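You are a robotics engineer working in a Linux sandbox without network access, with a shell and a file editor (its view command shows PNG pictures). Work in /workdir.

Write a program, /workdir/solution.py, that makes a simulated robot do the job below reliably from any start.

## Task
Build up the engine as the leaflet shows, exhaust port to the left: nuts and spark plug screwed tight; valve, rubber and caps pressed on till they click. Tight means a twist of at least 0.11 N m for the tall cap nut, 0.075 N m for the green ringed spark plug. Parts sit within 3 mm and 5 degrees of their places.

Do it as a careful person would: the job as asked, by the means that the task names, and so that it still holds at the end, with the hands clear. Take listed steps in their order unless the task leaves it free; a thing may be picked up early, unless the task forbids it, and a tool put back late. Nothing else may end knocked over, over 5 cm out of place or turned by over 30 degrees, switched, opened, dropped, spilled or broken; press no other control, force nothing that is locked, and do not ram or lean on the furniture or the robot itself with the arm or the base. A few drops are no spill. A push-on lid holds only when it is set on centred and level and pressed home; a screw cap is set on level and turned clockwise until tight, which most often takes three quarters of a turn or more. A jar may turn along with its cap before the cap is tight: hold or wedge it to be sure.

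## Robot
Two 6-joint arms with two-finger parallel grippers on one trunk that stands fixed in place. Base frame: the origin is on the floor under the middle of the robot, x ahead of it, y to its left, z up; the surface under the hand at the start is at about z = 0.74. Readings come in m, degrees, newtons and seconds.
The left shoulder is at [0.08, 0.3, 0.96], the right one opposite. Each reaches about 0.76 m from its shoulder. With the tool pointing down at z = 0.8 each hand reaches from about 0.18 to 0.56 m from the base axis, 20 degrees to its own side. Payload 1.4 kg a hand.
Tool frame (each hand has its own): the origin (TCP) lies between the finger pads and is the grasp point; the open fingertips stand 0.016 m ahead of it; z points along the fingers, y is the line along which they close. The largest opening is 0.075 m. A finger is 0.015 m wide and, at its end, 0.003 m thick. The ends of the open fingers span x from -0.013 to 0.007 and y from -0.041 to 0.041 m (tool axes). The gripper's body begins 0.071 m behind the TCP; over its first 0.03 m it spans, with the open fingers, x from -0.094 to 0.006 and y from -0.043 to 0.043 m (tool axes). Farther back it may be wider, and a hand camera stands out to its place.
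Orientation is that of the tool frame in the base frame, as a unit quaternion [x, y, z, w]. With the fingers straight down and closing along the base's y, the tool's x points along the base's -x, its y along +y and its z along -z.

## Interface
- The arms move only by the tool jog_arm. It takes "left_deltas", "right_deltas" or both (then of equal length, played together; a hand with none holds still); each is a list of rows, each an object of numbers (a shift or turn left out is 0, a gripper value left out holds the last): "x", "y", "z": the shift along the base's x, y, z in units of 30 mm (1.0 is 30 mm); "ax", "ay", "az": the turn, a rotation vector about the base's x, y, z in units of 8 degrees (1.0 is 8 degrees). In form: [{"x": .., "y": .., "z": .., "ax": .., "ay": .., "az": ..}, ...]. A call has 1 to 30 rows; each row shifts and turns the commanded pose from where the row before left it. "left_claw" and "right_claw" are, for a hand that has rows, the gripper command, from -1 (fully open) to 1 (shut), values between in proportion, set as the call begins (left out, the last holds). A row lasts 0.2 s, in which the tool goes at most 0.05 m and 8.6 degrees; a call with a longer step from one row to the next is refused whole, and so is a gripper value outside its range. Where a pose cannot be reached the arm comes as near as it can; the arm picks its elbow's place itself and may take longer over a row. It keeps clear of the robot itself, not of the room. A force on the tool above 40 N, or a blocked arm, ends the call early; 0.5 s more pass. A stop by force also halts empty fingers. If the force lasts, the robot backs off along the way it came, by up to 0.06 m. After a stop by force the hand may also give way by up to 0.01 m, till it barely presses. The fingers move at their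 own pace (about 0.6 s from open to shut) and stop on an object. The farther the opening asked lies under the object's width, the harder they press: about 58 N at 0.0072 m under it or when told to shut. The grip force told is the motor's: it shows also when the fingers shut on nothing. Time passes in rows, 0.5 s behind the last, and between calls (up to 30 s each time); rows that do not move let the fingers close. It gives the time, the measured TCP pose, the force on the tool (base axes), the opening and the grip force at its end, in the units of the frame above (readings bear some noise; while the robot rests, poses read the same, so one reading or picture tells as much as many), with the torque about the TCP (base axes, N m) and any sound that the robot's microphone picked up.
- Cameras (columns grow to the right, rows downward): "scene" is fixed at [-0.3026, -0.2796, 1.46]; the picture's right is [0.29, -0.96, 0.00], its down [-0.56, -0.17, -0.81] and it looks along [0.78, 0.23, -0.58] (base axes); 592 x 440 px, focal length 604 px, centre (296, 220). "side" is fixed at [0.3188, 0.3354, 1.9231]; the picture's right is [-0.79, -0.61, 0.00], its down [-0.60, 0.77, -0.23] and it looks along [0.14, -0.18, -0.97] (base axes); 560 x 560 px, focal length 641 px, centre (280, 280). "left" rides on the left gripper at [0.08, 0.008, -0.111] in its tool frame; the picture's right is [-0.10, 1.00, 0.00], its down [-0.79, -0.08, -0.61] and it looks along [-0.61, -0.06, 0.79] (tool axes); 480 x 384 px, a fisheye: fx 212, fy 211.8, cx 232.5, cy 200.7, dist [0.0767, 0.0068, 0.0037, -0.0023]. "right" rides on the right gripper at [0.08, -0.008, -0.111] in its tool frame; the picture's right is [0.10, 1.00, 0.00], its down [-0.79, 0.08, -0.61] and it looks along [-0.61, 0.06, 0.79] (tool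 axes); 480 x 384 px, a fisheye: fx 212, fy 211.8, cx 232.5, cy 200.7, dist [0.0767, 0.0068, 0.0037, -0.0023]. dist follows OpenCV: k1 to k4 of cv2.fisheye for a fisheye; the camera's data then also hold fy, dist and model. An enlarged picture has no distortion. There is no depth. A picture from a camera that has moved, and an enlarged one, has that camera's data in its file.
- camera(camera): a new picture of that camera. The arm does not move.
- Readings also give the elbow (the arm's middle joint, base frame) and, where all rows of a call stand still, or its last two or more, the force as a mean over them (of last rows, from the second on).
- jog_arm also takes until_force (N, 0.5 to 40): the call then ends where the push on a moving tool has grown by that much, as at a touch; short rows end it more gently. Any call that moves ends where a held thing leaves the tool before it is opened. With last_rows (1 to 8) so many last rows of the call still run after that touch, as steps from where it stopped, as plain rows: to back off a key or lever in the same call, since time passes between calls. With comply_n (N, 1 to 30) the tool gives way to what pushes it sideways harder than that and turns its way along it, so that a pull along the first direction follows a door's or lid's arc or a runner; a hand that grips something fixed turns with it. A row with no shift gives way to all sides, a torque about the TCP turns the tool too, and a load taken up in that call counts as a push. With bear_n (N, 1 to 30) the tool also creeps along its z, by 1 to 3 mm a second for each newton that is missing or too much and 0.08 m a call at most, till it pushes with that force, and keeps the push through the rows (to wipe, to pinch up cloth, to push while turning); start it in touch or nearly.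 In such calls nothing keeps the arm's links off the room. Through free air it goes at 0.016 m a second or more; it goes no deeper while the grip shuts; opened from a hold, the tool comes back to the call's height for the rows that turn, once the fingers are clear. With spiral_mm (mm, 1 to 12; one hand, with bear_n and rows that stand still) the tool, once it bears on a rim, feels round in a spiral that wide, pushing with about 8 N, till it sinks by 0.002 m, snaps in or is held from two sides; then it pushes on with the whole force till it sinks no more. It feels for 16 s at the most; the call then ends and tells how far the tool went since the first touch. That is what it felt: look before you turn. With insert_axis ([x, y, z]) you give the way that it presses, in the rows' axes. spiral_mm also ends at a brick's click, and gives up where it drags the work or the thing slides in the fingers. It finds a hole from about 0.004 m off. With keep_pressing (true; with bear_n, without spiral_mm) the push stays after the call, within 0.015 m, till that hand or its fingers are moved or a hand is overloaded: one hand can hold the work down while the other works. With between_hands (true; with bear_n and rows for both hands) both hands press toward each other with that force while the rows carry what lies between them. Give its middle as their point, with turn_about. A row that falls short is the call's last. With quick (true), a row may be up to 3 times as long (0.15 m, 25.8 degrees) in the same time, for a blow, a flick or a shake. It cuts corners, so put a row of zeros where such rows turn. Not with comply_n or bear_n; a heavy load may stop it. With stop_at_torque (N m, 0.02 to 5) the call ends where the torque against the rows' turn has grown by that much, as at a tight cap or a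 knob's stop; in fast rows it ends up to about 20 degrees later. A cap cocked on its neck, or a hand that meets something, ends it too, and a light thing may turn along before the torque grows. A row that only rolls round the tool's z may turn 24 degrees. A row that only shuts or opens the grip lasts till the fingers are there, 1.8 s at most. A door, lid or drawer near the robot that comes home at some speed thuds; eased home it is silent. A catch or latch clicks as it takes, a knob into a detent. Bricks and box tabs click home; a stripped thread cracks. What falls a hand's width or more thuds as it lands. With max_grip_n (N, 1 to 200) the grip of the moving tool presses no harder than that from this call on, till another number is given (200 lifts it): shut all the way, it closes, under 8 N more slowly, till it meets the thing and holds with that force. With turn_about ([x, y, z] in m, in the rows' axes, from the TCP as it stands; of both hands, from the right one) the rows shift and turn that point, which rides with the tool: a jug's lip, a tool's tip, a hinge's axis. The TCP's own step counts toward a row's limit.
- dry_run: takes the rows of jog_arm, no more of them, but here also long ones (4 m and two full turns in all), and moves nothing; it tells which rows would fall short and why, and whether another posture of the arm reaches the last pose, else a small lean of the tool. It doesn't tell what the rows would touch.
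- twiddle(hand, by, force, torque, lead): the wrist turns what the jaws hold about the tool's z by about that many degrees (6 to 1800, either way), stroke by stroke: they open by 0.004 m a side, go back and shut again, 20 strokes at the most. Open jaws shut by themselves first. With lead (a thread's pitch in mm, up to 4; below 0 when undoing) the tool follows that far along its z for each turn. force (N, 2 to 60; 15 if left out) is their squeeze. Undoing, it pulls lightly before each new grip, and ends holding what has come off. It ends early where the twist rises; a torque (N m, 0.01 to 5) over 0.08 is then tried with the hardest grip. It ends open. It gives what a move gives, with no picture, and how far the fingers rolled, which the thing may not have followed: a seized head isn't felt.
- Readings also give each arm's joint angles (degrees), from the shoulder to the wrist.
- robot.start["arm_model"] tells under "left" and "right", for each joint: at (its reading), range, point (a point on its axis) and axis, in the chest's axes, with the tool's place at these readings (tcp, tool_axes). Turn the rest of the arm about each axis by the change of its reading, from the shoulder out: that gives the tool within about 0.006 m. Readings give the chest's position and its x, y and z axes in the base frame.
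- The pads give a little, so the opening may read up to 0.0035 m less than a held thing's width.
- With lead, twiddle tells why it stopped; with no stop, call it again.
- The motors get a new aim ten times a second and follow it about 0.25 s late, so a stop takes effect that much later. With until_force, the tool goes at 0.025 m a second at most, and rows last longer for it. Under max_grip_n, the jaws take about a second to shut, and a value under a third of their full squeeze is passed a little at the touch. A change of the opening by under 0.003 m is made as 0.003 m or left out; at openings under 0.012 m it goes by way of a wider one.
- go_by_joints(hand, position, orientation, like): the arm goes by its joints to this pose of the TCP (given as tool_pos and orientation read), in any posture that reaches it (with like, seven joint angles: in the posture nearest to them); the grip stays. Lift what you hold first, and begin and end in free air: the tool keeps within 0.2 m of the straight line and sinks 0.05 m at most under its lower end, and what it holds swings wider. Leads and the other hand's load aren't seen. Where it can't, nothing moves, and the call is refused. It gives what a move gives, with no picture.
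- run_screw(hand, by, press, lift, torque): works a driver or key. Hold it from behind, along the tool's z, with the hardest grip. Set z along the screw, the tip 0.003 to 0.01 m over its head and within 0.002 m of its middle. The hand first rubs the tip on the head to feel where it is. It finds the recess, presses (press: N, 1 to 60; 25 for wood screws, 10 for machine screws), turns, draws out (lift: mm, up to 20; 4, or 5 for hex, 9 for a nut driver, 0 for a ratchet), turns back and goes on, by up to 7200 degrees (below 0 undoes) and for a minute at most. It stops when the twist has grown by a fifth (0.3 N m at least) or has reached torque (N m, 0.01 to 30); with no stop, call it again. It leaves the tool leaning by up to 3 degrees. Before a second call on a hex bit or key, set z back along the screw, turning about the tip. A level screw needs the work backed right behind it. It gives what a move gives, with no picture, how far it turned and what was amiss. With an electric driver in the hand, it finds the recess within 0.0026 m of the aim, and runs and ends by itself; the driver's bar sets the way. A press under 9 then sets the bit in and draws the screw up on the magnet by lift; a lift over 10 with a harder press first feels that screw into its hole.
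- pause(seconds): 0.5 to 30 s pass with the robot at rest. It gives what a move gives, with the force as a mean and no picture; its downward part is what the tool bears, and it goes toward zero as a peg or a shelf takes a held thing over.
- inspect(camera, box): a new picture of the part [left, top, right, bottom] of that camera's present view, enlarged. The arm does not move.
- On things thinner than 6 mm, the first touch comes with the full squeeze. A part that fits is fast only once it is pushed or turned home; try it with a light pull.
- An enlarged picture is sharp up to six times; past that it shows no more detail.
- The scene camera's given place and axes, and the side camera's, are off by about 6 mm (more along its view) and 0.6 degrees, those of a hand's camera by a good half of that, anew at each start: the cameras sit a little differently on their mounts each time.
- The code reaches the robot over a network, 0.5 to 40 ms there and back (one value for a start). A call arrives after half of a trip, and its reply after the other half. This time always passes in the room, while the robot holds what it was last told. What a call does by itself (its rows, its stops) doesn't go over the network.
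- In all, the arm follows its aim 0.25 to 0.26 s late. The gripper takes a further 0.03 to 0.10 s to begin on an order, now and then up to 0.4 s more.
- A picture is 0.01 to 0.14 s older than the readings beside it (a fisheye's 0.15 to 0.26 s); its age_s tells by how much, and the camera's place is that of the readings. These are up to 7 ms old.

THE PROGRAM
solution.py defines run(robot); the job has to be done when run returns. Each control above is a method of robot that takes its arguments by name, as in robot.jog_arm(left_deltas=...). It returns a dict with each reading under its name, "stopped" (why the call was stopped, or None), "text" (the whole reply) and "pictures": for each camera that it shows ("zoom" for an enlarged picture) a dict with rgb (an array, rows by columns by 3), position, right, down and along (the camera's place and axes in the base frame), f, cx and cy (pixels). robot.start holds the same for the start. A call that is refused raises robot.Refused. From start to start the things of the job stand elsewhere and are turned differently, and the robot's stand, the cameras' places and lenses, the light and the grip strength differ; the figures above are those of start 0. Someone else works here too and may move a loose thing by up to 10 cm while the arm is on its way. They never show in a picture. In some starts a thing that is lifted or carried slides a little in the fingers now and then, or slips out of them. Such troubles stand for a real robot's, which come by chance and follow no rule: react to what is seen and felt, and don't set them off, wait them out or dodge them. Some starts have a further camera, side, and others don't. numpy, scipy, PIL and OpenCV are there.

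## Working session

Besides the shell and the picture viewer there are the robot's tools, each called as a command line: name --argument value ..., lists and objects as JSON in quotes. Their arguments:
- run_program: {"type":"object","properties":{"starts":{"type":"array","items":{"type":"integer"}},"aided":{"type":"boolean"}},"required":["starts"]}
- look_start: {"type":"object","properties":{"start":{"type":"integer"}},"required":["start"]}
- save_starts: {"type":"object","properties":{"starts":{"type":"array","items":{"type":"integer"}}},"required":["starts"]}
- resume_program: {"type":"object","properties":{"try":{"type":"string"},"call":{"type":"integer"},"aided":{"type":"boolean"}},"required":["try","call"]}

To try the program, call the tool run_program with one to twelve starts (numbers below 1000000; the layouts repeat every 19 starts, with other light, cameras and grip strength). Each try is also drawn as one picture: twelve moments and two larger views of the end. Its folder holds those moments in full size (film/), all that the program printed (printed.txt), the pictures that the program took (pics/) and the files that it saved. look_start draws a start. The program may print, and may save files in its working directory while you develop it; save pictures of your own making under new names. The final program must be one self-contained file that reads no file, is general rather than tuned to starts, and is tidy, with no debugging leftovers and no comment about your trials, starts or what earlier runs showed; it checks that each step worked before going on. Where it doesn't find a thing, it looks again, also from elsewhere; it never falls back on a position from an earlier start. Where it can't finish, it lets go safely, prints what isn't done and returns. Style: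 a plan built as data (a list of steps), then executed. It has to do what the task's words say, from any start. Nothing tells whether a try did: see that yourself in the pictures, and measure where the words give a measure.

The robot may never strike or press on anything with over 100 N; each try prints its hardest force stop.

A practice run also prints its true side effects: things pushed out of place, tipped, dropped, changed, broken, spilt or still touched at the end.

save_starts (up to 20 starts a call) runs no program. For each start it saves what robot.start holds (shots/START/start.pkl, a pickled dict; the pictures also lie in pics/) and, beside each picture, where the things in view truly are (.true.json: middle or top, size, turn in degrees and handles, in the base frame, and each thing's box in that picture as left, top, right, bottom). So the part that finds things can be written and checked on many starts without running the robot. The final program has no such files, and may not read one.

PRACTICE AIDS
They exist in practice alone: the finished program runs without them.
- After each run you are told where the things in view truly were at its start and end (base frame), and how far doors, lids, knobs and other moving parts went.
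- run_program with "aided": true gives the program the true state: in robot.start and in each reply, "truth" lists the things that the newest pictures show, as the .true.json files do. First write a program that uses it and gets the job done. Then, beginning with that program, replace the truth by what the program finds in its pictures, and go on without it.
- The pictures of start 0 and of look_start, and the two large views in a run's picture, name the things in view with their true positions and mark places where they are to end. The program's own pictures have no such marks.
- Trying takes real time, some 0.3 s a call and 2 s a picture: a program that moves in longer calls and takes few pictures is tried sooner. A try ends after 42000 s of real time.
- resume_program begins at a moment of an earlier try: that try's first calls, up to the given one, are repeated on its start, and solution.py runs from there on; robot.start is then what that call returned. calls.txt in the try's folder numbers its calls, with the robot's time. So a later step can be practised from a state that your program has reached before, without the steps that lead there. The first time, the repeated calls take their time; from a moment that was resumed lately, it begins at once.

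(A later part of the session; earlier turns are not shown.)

View /tmp/a.png

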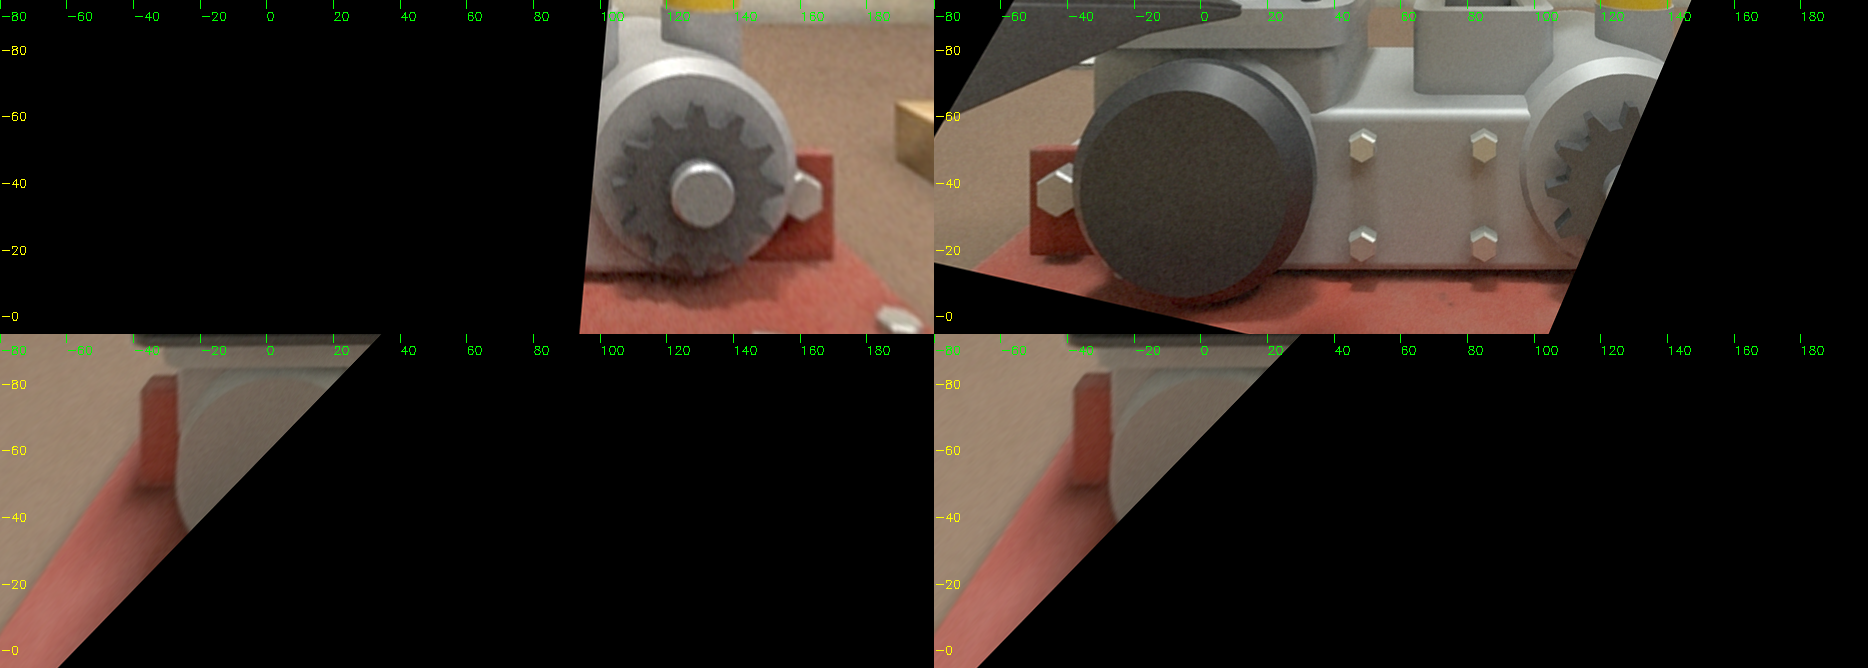

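```bash
cd /workdir; diff -rq src bak/src_081; wc -l src/*.py; cat src/b_shapes.py
```

```text
   279 src/a_geometry.py
   259 src/b_shapes.py
   320 src/c_vision.py
   154 src/d_linkage.py
   553 src/e_arm.py
   183 src/f_start.py
   570 src/g_parts.py
   279 src/gr_finder.py
   187 src/gs_survey.py
   563 src/h_skills.py
    24 src/i_plan.py
   353 src/j_job.py
  3724 total
# ---------------------------------------------------------------- the things (mm)

STUDS = [(29, 29), (-29, -29), (29, -29), (-29, 29)]
DECK, STUD_TOP = 92.0, 184.2


def engine_shape():
    s = Shape(2.5)
    s.plank(269.5, 149.3, 0, 5.6, "red", at(55.1))
    for x, y in itertools.product((-69, 179.2), (-64, 64)):
        s.prism(polygon(5.5, 6), 5.6, 10.1, "grey", at(x, y), loops=(1,), uprights=False)
    s.slab(86.2, 86.2, 12, 84, DECK, "grey", loops=(1,))
    s.box((-39, -39, 10), (39, 39, 84), "grey")
    s.ring(26.6, DECK)
    for x, y in STUDS:
        s.lathe([(3.2, DECK), (3.2, 167.7)], "black", at(x, y), rings=(1,))
        s.lathe([(3.35, 167.7), (3.35, STUD_TOP)], "grey", at(x, y), rings=(1,))
    for x, y in STUDS[:2]:
        s.ring(5.65, DECK, at(x, y))
    s.lathe([(21.1, 96), (21.1, 130.5), (19.6, 132.2)], "grey", rings=(1, 2))
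    for z in (128, 126.4, 124.4, 122.7):
        s.ring(21.1, z)
    s.slab(48, 52.1, 6, 72, 86.2, "grey", at(86), loops=())
    s.loop(rounded(48, 52.1, 6), 88, at(86))
    s.loop(rounded(28.4, 36.5, 0), 88, at(86))
    s.loop(rounded(26.8, 34.8, 0), 87, at(86))
    s.lathe([(13.45, 78), (13.45, 86.2)], "grey", at(140, -12), rings=())
    s.ring(13.45, 88, at(140, -12))
    s.ring(8.15, 87.7, at(140, -12))
    s.lathe([(30.1, -42.2), (34.1, -38.2), (34.1, 38.2), (30.1, 42.2)], "grey", at(128, 0, 42, Y))
    s.lathe([(34.9, 43.4), (34.9, 51.9), (29, 58)], "black", at(0, 0, 42.9, -Y))
    s.solid(np.vstack([level(polygon(r, 12), z) for r, z in ((26, 42), (26, 51), (9, 56))]), "black", at(128, 0, 42, -Y))
    s.box((0, -26, 10), (110, 26, 72), "grey")
    s.box((-40, -40, 10), (128, 40, 62), "grey")
    for x in (-49, 167):
        s.box((x - 14.5, -35, 6), (x + 14.5, 28.5, 38.5), "grey")
    return s.finish()


def stud_tips_shape():
    s = Shape(0.8)
    for x, y in STUDS:
        s.lathe([(3.35, 170), (3.35, STUD_TOP)], "grey", at(x, y), rings=(1,))
    return s.finish()


def hexagon(across):
    return polygon(across / math.sqrt(3), 6)


def oil_cap_shape():
    s = Shape(1.0)
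    s.lathe([(6.8, 0), (8, 1.2), (8, 10.2)], "yellow")
    s.ring(8.05, 6.3)
    s.ring(8.05, 3.7)
    s.lathe([(13, 10.2), (13, 22.2), (11, 24.2)], "yellow")
    return s.finish()


def valve_shape():
    s = Shape(1.5)
    tip, neck = level(rounded(4, 32, 0), 0), level(rounded(26, 34, 0), 22)
    s.solid(np.vstack([tip, neck, neck + 4 * Z]), "black")
    s.loop(tip[:, :2], 0)
    for low, high in zip(tip, neck):
        s.line(low, high)
    s.slab(44, 48, 6, 26, 34, "grey")
    s.lathe([(13, 34), (13, 43), (12, 44)], "grey")
    s.ring(8.9, 44)
    return s.finish()


def rubber_shape():
    s = Shape(1.2)
    s.lathe([(18, 0), (18, 29), (17, 30)], "black")
    s.lathe([(18.35, 18), (18.35, 25.2)], "grey")
    s.ring(13.3, 30)
    s.ring(14, 0)
    return s.finish()


def dowel_shape():
    s = Shape(0.8)
    s.lathe([(4.3, 0), (5, 0.5), (5, 15.5), (4.3, 16)], "grey")
    s.ring(3.65, 0)
    s.ring(3.65, 16)
    return s.finish()


def gasket_shape(width, bore, hole, colour):
    s = Shape(2.0)
    s.slab(width, width, 12, 0, 1.5, colour)
    for z in (0, 1.5):
        s.ring(bore, z)
        for x, y in STUDS:
            s.ring(hole, z, at(x, y))
    s.bore = bore
    return s.finish()


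def barrel_shape(with_port):
    s = Shape(2.5)
    s.lathe([(25.5, 0), (25.5, 10)], "black", rings=(0,))
    for z in np.linspace(10, 71, 7):
        s.slab(94, 94, 12, z, z + 3, "black")
    s.slab(76, 76, 12, 10, 73, "black", loops=())
    s.prism(rounded(76, 76, 12), 73, 74.1, "grey", loops=(1,), uprights=False)
    s.ring(21.2, 74.1)
    for x, y in STUDS:
        s.ring(5.25, 74.1, at(x, y))
    s.bore = 21.2
    if with_port:
        s.lathe([(15, 38), (15, 68)], "grey", at(0, 0, 38, -X), rings=(1,))
        s.ring(11.4, 68, at(0, 0, 38, -X))
    return s.finish()


def head_shape():
    s = Shape(2.0)
    s.slab(94, 94, 12, 0, 12, "grey")
    s.ring(7.6, 12)
    for x, y in STUDS:
        s.ring(4.4, 12, at(x, y))
    sideways = pose(matrix=np.c_[Y, Z, X])
    for side in (1, -1):
        for x, end, top in ((15.1, 46, 14.7), (43, 40, 12.9)):
            outline = np.array([(-end, 12), (end, 12), (end, 18.7), (top, 32), (-top, 32), (-end, 18.7)])
            s.prism(outline, side * x - 1.5, side * x + 1.5, "grey", sideways)
        s.prism(np.array([(17, 12), (46, 12), (46, 18.7), (17, 30.6)]) * [side, 1], -1.5, 1.5, "grey", sideways)
    return s.finish()


def washer_shape():
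    s = Shape(0.8)
    s.lathe([(8, 0), (8, 2.5)], "yellow")
    s.ring(3.9, 0)
    s.ring(3.9, 2.5)
    return s.finish()


def nut_shape():
    s = Shape(0.8)
    s.prism(hexagon(13), 0, 24.8, "grey")
    s.solid(np.vstack([level(hexagon(13), 24.8), level(hexagon(11), 26)]), "grey")
    s.loop(hexagon(11), 26)
    s.ring(4.4, 0)
    return s.finish()


def plug_shape():
    s = Shape(1.0)
    s.lathe([(5.5, 0), (6.8, 1), (6.8, 12)], "black", rings=(0, 2))
    s.lathe([(10, 12), (10, 20)], "grey")
    s.prism(hexagon(20.6), 20, 29.2, "grey")
    s.lathe([(6, 29.2), (6, 60.4), (5, 61.9)], "grey")
    s.lathe([(3, 61.9), (3, 69.3)], "grey")
    for z in (33.9, 35, 36.4, 37.5):
        s.ring(6.05, z)
    return s.finish()


def plug_cap_shape():
    s = Shape(1.0)
    s.lathe([(10.5, 0), (10.5, 36), (7, 46)], "scarlet", rings=(0, 2))
    s.ring(7.8, 0)
    return s.finish()


WASHER_RIBS = [(x, -27) for x in (-75, -25, 25, 75)]
PEGS = [(x, 15) for x in (-75, -25, 25, 75)] + [(-120, 0), (120, 0)]


def board_shape():
    s = Shape(2.5)
    s.plank(279.5, 99.5, 0, 8, "wood")
    for x, y in PEGS:
        s.lathe([(3, 8), (3, 14)], "wood", at(x, y))
    for x, y in WASHER_RIBS:
        s.plank(6, 24, 8, 15, "wood", at(x, y))
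    return s.finish()


def rack_shape():
    s = Shape(2.5)
    s.plank(220, 60, 0, 4, "wood")
    for y in (-18, 18):
        s.plank(220, 8, 4, 14, "wood", at(0, y))
    return s.finish()


def block_shape():
    s = Shape(3.0)
    s.plank(140, 140, 0, 28, "wood")
    s.loop(rounded(27.8, 35.8, 0), 28, at(0, 35))
    s.ring(7.45, 28, at(-45, -35))
    s.ring(8.45, 28, at(45, -35))
    return s.finish()


def leaflet_shape():
    s = Shape(6.0)
    face = pose((0, 0, 6.5), rot(X * 60 * DEG)) @ at(0, 150)
    s.prism(rounded(420, 300, 0), -3, 0, "paper", face, loops=(1,), uprights=False)
    s.solid([(x, y, z) for x in (-210, 210) for y, z in ((3, 0), (185, 0), (185, 10), (130, 220))], "paper")
    return s.finish()


# Along a finger: z, the x of its sloping edge, and the y of its inner and outer faces.
FINGER = np.array([(16, -5.5, -0.1, 2.8), (-10.8, -29.7, 0.7, 7.5), (-28, -45.5, 1.8, 14.7), (-40, -62, 2.6, 19.7),
                   (-46, -77, 3.0, 22.2), (-50, -96, 3.0, 24), (-59, -96, 3.0, 25)])
FINGER_EDGE = 5.5


def finger_shape(side):
    s = Shape(2.0)
    cuts = np.array([[(FINGER_EDGE, side * outer, z), (FINGER_EDGE, side * inner, z), (x, side * inner, z),
                      (x, side * min(outer, 15), z)] for z, x, inner, outer in FINGER])
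    for k in range(len(cuts) - 1):
        s.solid(np.vstack(cuts[k:k + 2]), "black")
        for a, b in zip(cuts[k, :3], cuts[k + 1, :3]):
            if k < 3:
                s.line(a, b)
    s.line(cuts[0, 0], cuts[0, 1])
    s.line(cuts[0, 1], cuts[0, 2])
    s.box((-96, -side * 30, -68), (6, side * 25, -59), "black")
    return s.finish()


def palm_shape():
    s = Shape(3.0)
    s.box((-95, -44, -86), (6, 44, -66), "black")
    s.solid(np.vstack([level(polygon(32, 12), z) for z in (-86, -200)]), "black", at(-43.5))
    return s.finish()


def camera_shape():
    s = Shape(3.0)
    s.box((-20, -12, -132), (100, 12, -112), "black")
    return s.finish()


def finger_balls():
    """Balls (x, y, z, radius) that cover the finger on the +y side; they are finest at the tip."""
    balls = []
    for z in (16, 13, 10, 6, 2, -3, -9, -16, -24, -33, -42, -50, -60):
        far, inner, outer = (np.interp(-z, -FINGER[:, 0], FINGER[:, k]) for k in (1, 2, 3))
        far, radius = far - 1.5 * (z > 5), min((outer - inner) / 2, (16 - z) / 8)
        for x in np.linspace(FINGER_EDGE - radius, far + radius, 2 + round((FINGER_EDGE - far) / (4 + 2 * radius))):
            balls += [(x, y, z, radius) for y in {round(inner + radius, 1), round(outer - radius, 1)}]
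    return np.array(balls) * MM


FINGER_BALLS = finger_balls()
PALM_BALLS = np.array([(x, y, -74, 14) for x in (-84, -64, -44, -24, -4) for y in (-32, -11, 11, 32)]
                      + [(-43.5, 0, z, 32) for z in (-100, -125, -150, -175)] + [(-80, 0, -95, 18)]
                      + [(x, 0, -124, 10) for x in (0, 18, 36, 54, 70)] + [(88, 0, -121, 21)]) * MM
FINGERS, PALM, CAMERA = {side: finger_shape(side) for side in (1, -1)}, palm_shape(), camera_shape()
```

```bash
cd /workdir; cat src/i_plan.py src/j_job.py
```

```text
# ---------------------------------------------------------------- the plan

# Each step puts a part on its seat, a point in the frame of the part that bears it. At each of its gates (heights
# over the seat) the part enters something: it is lined up to within its play, and lowered by a depth, or at least
# by enough; where it sticks, it is stirred under a push. The fingers take it so low over the seat, and then
# finish the work. Lengths are in mm, the push is in N.
Step = collections.namedtuple("Step", "kind bearer seat gates play depth enough push low finish")

PLAN = [
    Step(OIL_CAP, None, (140, -12, 77.8), [10.2], 0.6, 6, 1.3, 6, 0, "press"),
    Step(VALVE, None, (86, 0, 62), [26], 0.8, 12, 6, 4, 0, "press"),
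    Step(RUBBER, VALVE, (0, 0, 34), [10], 0.7, 7, 3.5, 9, 0, "press"),
    *[Step(DOWEL, None, (x, y, 87), [STUD_TOP - 87], 0.65, 7, 3, 3, 6, "drop") for x, y in STUDS[:2]],
    Step(BASE_GASKET, None, (0, 0, DECK), [STUD_TOP - DECK], 0.9, 7, 3, 2, 48, "aim"),
    Step(BARREL, None, (0, 0, 83.5), [STUD_TOP - 93.5, 48.7, 10], 1.0, 7, 3, 4, 0, "bed"),
    Step(HEAD_GASKET, None, (0, 0, 157.5), [STUD_TOP - 157.5], 0.55, 7, 3, 2, 6, "drop"),
    Step(HEAD, None, (0, 0, 159), [STUD_TOP - 159], 0.7, 7, 3, 4, 0, "bed"),
    *[Step(WASHER, None, (x, y, 171), [STUD_TOP - 171], 0.5, 4.5, 1.3, 3, 9.5, "drop") for x, y in STUDS],
    *[Step(NUT, None, (x, y, 173.5), [STUD_TOP - 173.5], 0.6, 6, 2, 3, 2, "screw") for x, y in STUDS],
    Step(PLUG, HEAD, (0, 0, 0), [12], 0.8, 6, 2, 3, 3, "screw"),
    Step(PLUG_CAP, PLUG, (0, 0, 40), [29], 0.7, 7, 3.5, 7, 0, "press"),
]


# ---------------------------------------------------------------- carrying the plan out

class Job(Fitter):
    """Does the steps of a plan, checks each, and tries again where one goes wrong."""

    def __init__(self, robot):
        super().__init__(robot)
        self.done, self.attempts, self.tried = 0, 0, []
        self.part, self.worker, self.placed, self.clicks, self.raked = None, None, False, 0, []

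    def seat(self, step, spin=np.eye(4), height=0.0):
        """The pose of a step's part, so many mm over its seat."""
        bearer = self.engine if step.bearer is None else self.things(step.bearer)[0]
        return pose(apply(bearer.world(), np.array(step.seat) * MM) + height * MM * Z, self.engine.T[:3, :3]) @ spin

    def goal(self, step, part, arm):
        """The station at which an arm fits a part."""
        point = self.seat(step)[:3, 3]

        def extra(arm, poses):
            cost = steepness(poses) * (step.finish == "press")
            cost += sum(2 * likeness(poses, T) for T in self.tried)
            if step.kind in (DOWEL, NUT):
                cost += 1.5 * (unit(point - (poses @ arm.mount)[:, :3, 3])[:, 2] < -0.94)
            if step.kind is BARREL:
                cost[poses[:, 2, 2] > -math.cos(43 * DEG)] = np.inf
            if step.finish == "screw":
                cost += np.minimum(((np.arccos(-poses[:, 2, 2]) - 36 * DEG) / (25 * DEG)) ** 2 + (poses[:, 2, 0] > 0), 1.5)
                cost += sum(0.4 * (arm.linkage.readings(about(point, rot(-Z * a)) @ poses)[1] < 3 * DEG) for a in (0.7, 1.5))
            return cost

        return Station(arm, part, self.seat(step, height=step.low), self.headroom(step), False, extra)

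    def headroom(self, step):
        return (step.gates[0] - step.low) * MM + 0.02

    def moves(self, step, part):
        return plan_moves(self.arms, part, [self.goal(step, part, arm).screen() for arm in self.arms])

    # ---- getting a part into the hand

    def renew(self, part):
        """Have a close look at a loose part, and look for it if it has gone."""
        return self.look_at(part) or self.search(part.kind, part.centre())

    def choose(self, step):
        """The part to take next, which may be one that is in the way, and the move for it."""
        if not self.loose(step.kind):
            self.search(step.kind, None if self.part is None else self.part.centre())
        parts, options = self.loose(step.kind), []
        for part in sorted(parts, key=lambda one: (one is not self.part, norm(one.centre() - self.engine.centre()))):
            options.append((self.moves(step, part)[1] if len(parts) > 1 else 0, part))
            if options[-1][0] < 2 * REGRASP_COST + 2:
                break
        part = min(options, key=lambda option: option[0])[1]
        self.part = self.renew(part)
        self.part.shunned = part.shunned
        better_seen = part.sure and not self.part.sure and plan_aside(self.arms, self.part)
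        if better_seen:
            return self.part, better_seen
        moves, cost = self.moves(step, self.part)
        trace('plan', self.part.name, cost, describe(self, moves))
        arm = self.nearest_arm(self.part.centre())
        if step.kind.drags.any() and (not moves or cost > 4 and remoteness(self.arms, self.part.T)):
            if len(self.raked) < 3 and plan_rake(self.arms, self.part, self.raked):
                return self.part, None
            moves = [move for move in [plan_drag(arm, self.part)] if move] or moves
            trace('drag plan', describe(self, moves))
        if moves:
            return self.part, moves[0]
        return self.clear_way(step, self.part)

    def clear_way(self, step, part):
        """A loose part that keeps the hands from another, and the move that takes it aside; else that other and None."""
        others = [body for body in self.room.bodies if isinstance(getattr(body, "kind", None), Kind)
                  and not body.fitted and body is not part and norm(body.centre() - part.centre()) < 0.2]
        for other in sorted(others, key=lambda body: norm(body.centre() - part.centre()) - body.shape.radius):
            self.room.bodies.remove(other)
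            helps = self.moves(step, part)[0]
            self.room.bodies.append(other)
            if helps and plan_aside(self.arms, other):
                other = self.renew(other)
                move = plan_aside(self.arms, other)
                if move:
                    return other, move
        return part, None

    def draw_out(self, part):
        """Rake a part that no hand can take to where one can."""
        plan = plan_rake(self.arms, part, self.raked)
        if plan is None:
            raise Trouble(f"no hand can get at the {part.name}")
        self.raked.append(plan[-1])
        self.rake(part, *plan, 7.5 if part.kind is HEAD else min(1 + len(self.raked), 5))

    def make_room(self, plan):
        """Take those loose parts aside that will be out of reach once the tall parts of a plan are on."""
        tall = [Body("ghost", step.kind.shape, self.seat(step)) for step in plan if step.kind.weight]
        for part in self.loose(NUT) + self.loose(WASHER) + self.loose(PLUG) + self.loose(PLUG_CAP):
            bodies, now = self.room.bodies, awkwardness(self.arms, part, part.T)
            self.room.bodies = [body for body in bodies if body not in self.things(BARREL, HEAD)] + tall
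            later = awkwardness(self.arms, part, part.T)
            self.room.bodies = bodies
            trace('room', part.name, now, later)
            if later > now + 3:
                part = self.renew(part)
                move = plan_aside(self.arms, part)
                if move:
                    self.take(move, part)
                    self.put_down(move.arm, move.goal)

    def fetch(self, step):
        """Take a step's part, putting it down on the way where need be. Gives the arm and the part's spin."""
        for arm in self.arms:
            if arm.load is not None:
                arm.other.park()
                spin = self.goal(step, arm.load, arm).best() if self.examine_load(arm) else None
                if spin is not None:
                    return arm, spin
                self.put_down(arm)
        for _ in range(8):
            part, move = self.choose(step)
            if move is None:
                self.draw_out(part)
                continue
            try:
                seen = self.drag(move, part) if move.drag else self.take(move, part)
            except Trouble:
                holds = part.kind.holds
                part.shunned = part.shunned + np.exp(-np.sum((holds - holds[move.hold]) ** 2, (1, 2)) / 0.15)
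                raise
            if move.drag:
                continue
            spin = self.goal(step, part, move.arm).best() if move.final and seen else None
            if spin is not None:
                return move.arm, spin
            self.put_down(move.arm, None if move.final else move.goal)
        raise Trouble(f"no hold on the {step.kind.name} serves")

    # ---- putting it on

    def put_on(self, step, arm, spin):
        """Take the load to its seat and let it go there."""
        part, gate = arm.load, step.gates[0]
        for _ in range(3):
            hold = part.T
            high = self.seat(step, spin, gate + (45 if part.kind.weight else 22))
            arm.travel(arm.postures(high @ inv(hold))[0], rest=3)
            self.examine_load(arm)
            spin = spin @ inv(part.spun_to(hold)) @ part.T
            if norm(between(hold, part.spun_to(hold)) * SPAN) < 3 * MM:
                break
            spin = self.goal(step, part, arm).best()
            if spin is None:
                raise Trouble(f"the {part.name} has shifted in the fingers")
        way = [self.seat(step, spin, height) @ inv(part.T) for height in np.linspace(step.low, gate + 40, 4)]
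        self.tried.append(way[0])
        self.watched = self.watch(arm, self.seat(step, spin, gate), arm.postures(np.array(way))[0])
        trace('watched', self.watched)
        for gate in step.gates:
            self.insert(arm, lambda: self.seat(step, spin, gate), step, gate != step.gates[0])
        finish = {"drop": self.drop, "aim": self.aim, "bed": self.bed, "press": self.press, "screw": self.start}
        try:
            finish[step.finish](step, arm, spin)
        except Trouble as trouble:
            print(f"{part.name}: {trouble}")
        if step.finish == "press" and not self.clicked():
            if self.depth_in(arm, lambda: self.seat(step, spin, gate)) < step.enough * MM:
                raise Trouble(f"the {part.name} has not gone in")
        self.placed = True
        self.release(arm, max(self.headroom(step), HOVER))
        return arm

    def drop(self, step, arm, spin):
        if gap(self.seat(step), arm.load.world())[2] > (step.low + 3) * MM:
            self.bring_to(arm, self.seat(step, spin), step.low * MM)

    def aim(self, step, arm, spin):
        self.bring_to(arm, self.seat(step, spin), (step.low + 2) * MM)
        self.align(arm, lambda: self.seat(step, spin, step.low - 4), 0.55 * MM, 6)

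    def bed(self, step, arm, spin):
        part = arm.load
        self.bring_to(arm, self.seat(step, spin), -2 * MM)
        for force in (3, 5, 7, 9):
            self.follow_load(arm, part.world()[:3, 3])
            trace('bed', G6(self.seat(step, spin), part.world()))
            if self.standing(step, part) < 1.5 * MM:
                break
            arm.shake(part.centre(), 2 * MM, 4 * DEG, force + part.kind.weight / 2)

    def press(self, step, arm, spin):
        part = arm.load
        if gap(self.seat(step), part.world())[2] > 6 * MM:
            self.bring_to(arm, self.seat(step, spin), 2 * MM)
        arm.jaws(0, rows=3)
        for force in (12, 20, 28, 36):
            if self.clicked():
                break
            arm.press(part.world()[:3, 3], force)
            trace('press', force, self.room.clicks, G6(self.seat(step, spin), part.world()), said(arm.reply))

    def start(self, step, arm, spin):
        """Set the load on its thread, and give it a first turn if there is room for that."""
        part, point = arm.load, self.seat(step)[:3, 3]
        arm.sink(part.world()[:3, 3], 3 * MM)
        arm.other.park()
        poses = np.array([about(point, rot(-Z * k * STRIDE)) @ arm.hand.T for k in range(1, 9)])
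        path, room = arm.postures(poses)
        room = np.minimum(room, arm.postures(poses_of(poses[:, :3, 3] + HOVER * exit_way(poses), poses[:, :3, :3]))[1])
        able = [left > 3 * DEG and arm.clearance(q[None], arm.opening + 0.008, [part]) > 2 * MM for q, left in zip(path, room)]
        count = (able + [False]).index(False)
        trace('start', count * 7.5, G6(self.seat(step, spin), part.world()))
        if count:
            arm.follow(path[:count], rest=1, push=arm.leaning(-2 * Z, point))

    # ---- seeing that it is home

    def clicked(self):
        """Whether something has clicked home in this step."""
        return self.room.clicks > self.clicks

    def standing(self, step, part):
        """How high the highest point of a part's base is over its seat."""
        base = level(polygon(0.7 * part.shape.high[0], 8), 0)
        return float(apply(part.world(), base)[:, 2].max() - self.seat(step)[2, 3])

    def secure(self, step, arm):
        """See that the part which has been let go is home, and help it there if it is not."""
        part = self.part
        spin = min(part.kind.spins, key=lambda spin: norm(gap(self.seat(step, spin), part.world())[3:]))
        for force in (25, 35, 45, 55, None):
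            if not self.locate(arm, part, self.hangs(step, spin)):
                self.placed = False
                raise Trouble(f"the {part.name} is not at its seat")
            if step.finish == "screw":
                if self.screw(part, self.seat(step), THREADS[part.kind]):
                    return
                raise Trouble(f"the {part.name} is not tight")
            height = self.standing(step, part)
            trace('standing', height * 1000, self.clicked())
            if height < 2.5 * MM and (self.clicked() or step.finish != "press" or force is None):
                return
            if force is not None:
                arm = self.thumb(part, force) if step.finish == "press" else self.tamp(step, part, spin)
        raise Trouble(f"the {part.name} does not go home")

    def hangs(self, step, spin):
        """The seat, and the poses in which a part may hang over it."""
        if step.finish == "screw":
            return [self.seat(step, spin @ turn(Z, a * DEG), height) for height in (6, 3, 0, 9) for a in (0, 20, 40)]
        poses = [self.seat(step, spin, height) for height in (0, 4, 8, 11)]
        if step.kind.order == 4:
            across = self.engine.T[:3, :3] @ unit(X - Y)
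            poses += [about(poses[1][:3, 3], rot(across * way * 7 * DEG)) @ self.seat(step, spin, 5.5) for way in (1, -1)]
        return poses

    def thumb(self, part, force):
        """Press on the top of a part with the fingertips."""
        top = part.shape.high[2] * Z
        arm = self.touch(part, top, PRESS_OPENINGS.get(part.kind, 0.0))
        arm.press(apply(part.world(), top), force)
        trace('thumb', force, said(arm.reply))
        arm.lift(HOVER * Z, rest=3)
        return arm

    def tamp(self, step, part, spin):
        """Push a hanging part down and towards its place, with a finger on each side of the stud where it is highest."""
        seat, top = self.seat(step, spin), min(part.shape.high[2], 0.012 if part.kind is HEAD else 1)
        spots = [apply(inv(seat), self.place(x, y)) * [1, 1, 0] + top * Z for x, y in STUDS]
        spot = max((spot for spot in spots if norm(spot[:2]) < part.shape.radius), key=lambda spot: apply(part.world(), spot)[2])
        point, out = apply(part.world(), spot), unit((apply(seat, spot) - self.place(0, 0)) * [1, 1, 0])
        arm = self.touch(part, spot, STRADDLE if part.kind is not DOWEL else 0.008, lambda poses: 2 * (poses[:, :3, 1] @ out) ** 2)
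        way = (apply(seat, spot) - point) * [1, 1, 0]
        way += MM * unit(way)
        path = arm.postures(np.array([shifted(arm.hand.T, way * share) for share in np.linspace(0.2, 1, 5)]))[0]
        arm.follow(path, push=arm.leaning(-1.5 * Z, point))
        arm.play([arm.q])
        arm.lift(HOVER * Z, rest=3)
        arm.retreat()
        return arm

    # ---- the whole

    def persist(self, name, action, attempts):
        """Call an action till it goes through. Tells whether it did."""
        for _ in range(attempts):
            try:
                action()
                return True
            except (Trouble, self.robot.Refused, ValueError, IndexError, cv2.error) as trouble:
                print(f"{name}: {trouble}")
                troubled(self, trouble)
        return False

    def look_round(self):
        """Find the things on the bench, with a second look from nearer if any is missing."""
        self.recover()
        self.survey(self.bench_cells())
        if any(len(self.things(sort)) < sort.count for group in BIG_THINGS + SMALL_THINGS for sort in group):
            self.survey(self.bench_cells(), (0.26, 0.36))
        checkpoint(self, 'surveyed')

    def prepare(self):
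        """Get ready for the plan. Tells whether that worked."""
        return all(self.persist("getting ready", stage, 3) for stage in (self.raise_hands, self.get_bearings, self.look_round))

    def attempt(self, step):
        """Go on with a step from wherever the last attempt has left it. Every other time, the part is taken afresh."""
        self.attempts += 1
        self.recover(None if self.attempts % 2 else self.part)
        if step.kind is BARREL and self.attempts in (1, 3):
            self.make_room(PLAN)
        if not self.placed:
            self.worker = self.put_on(step, *self.fetch(step))
            checkpoint(self, 'placed ' + step.kind.name)
        self.secure(step, self.worker)

    def do(self, step):
        """Do one step, and count its part to the engine from then on. Tells whether that worked."""
        self.part, self.placed, self.worker, self.clicks = None, False, self.arms[0], self.room.clicks
        self.attempts, self.tried, self.raked, self.strokes = 0, [], [], []
        if not self.persist(step.kind.name, functools.partial(self.attempt, step), ATTEMPTS):
            return False
        T, seat = self.part.world(), self.seat(step)
        middle = (seat if step.finish == "screw" else T)[:2, 3]
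        self.part.place(pose((*middle, seat[2, 3]), swing(T[:3, 2], Z) @ T[:3, :3]))
        self.part.hand_over(self.engine)
        self.part.fitted = True
        return True

    def work(self, plan):
        """Do the steps of a plan in their order, up to the first that fails."""
        while self.done < len(plan) and self.do(plan[self.done]):
            self.done += 1
            checkpoint(self, f'done {self.done} {plan[self.done - 1].kind.name}')

    def stand_clear(self):
        """Set down whatever the hands still hold, and take them out of the way."""
        self.recover()
        for arm in self.arms:
            arm.park()


def run(robot):
    job = Job(robot)
    if job.prepare():
        job.work(PLAN)
    job.persist("standing clear", job.stand_clear, 4)
    left = [step.kind.name for step in PLAN[job.done:]]
    print(f"Not done: {', '.join(left)}." if left else "The engine is built up.")
```

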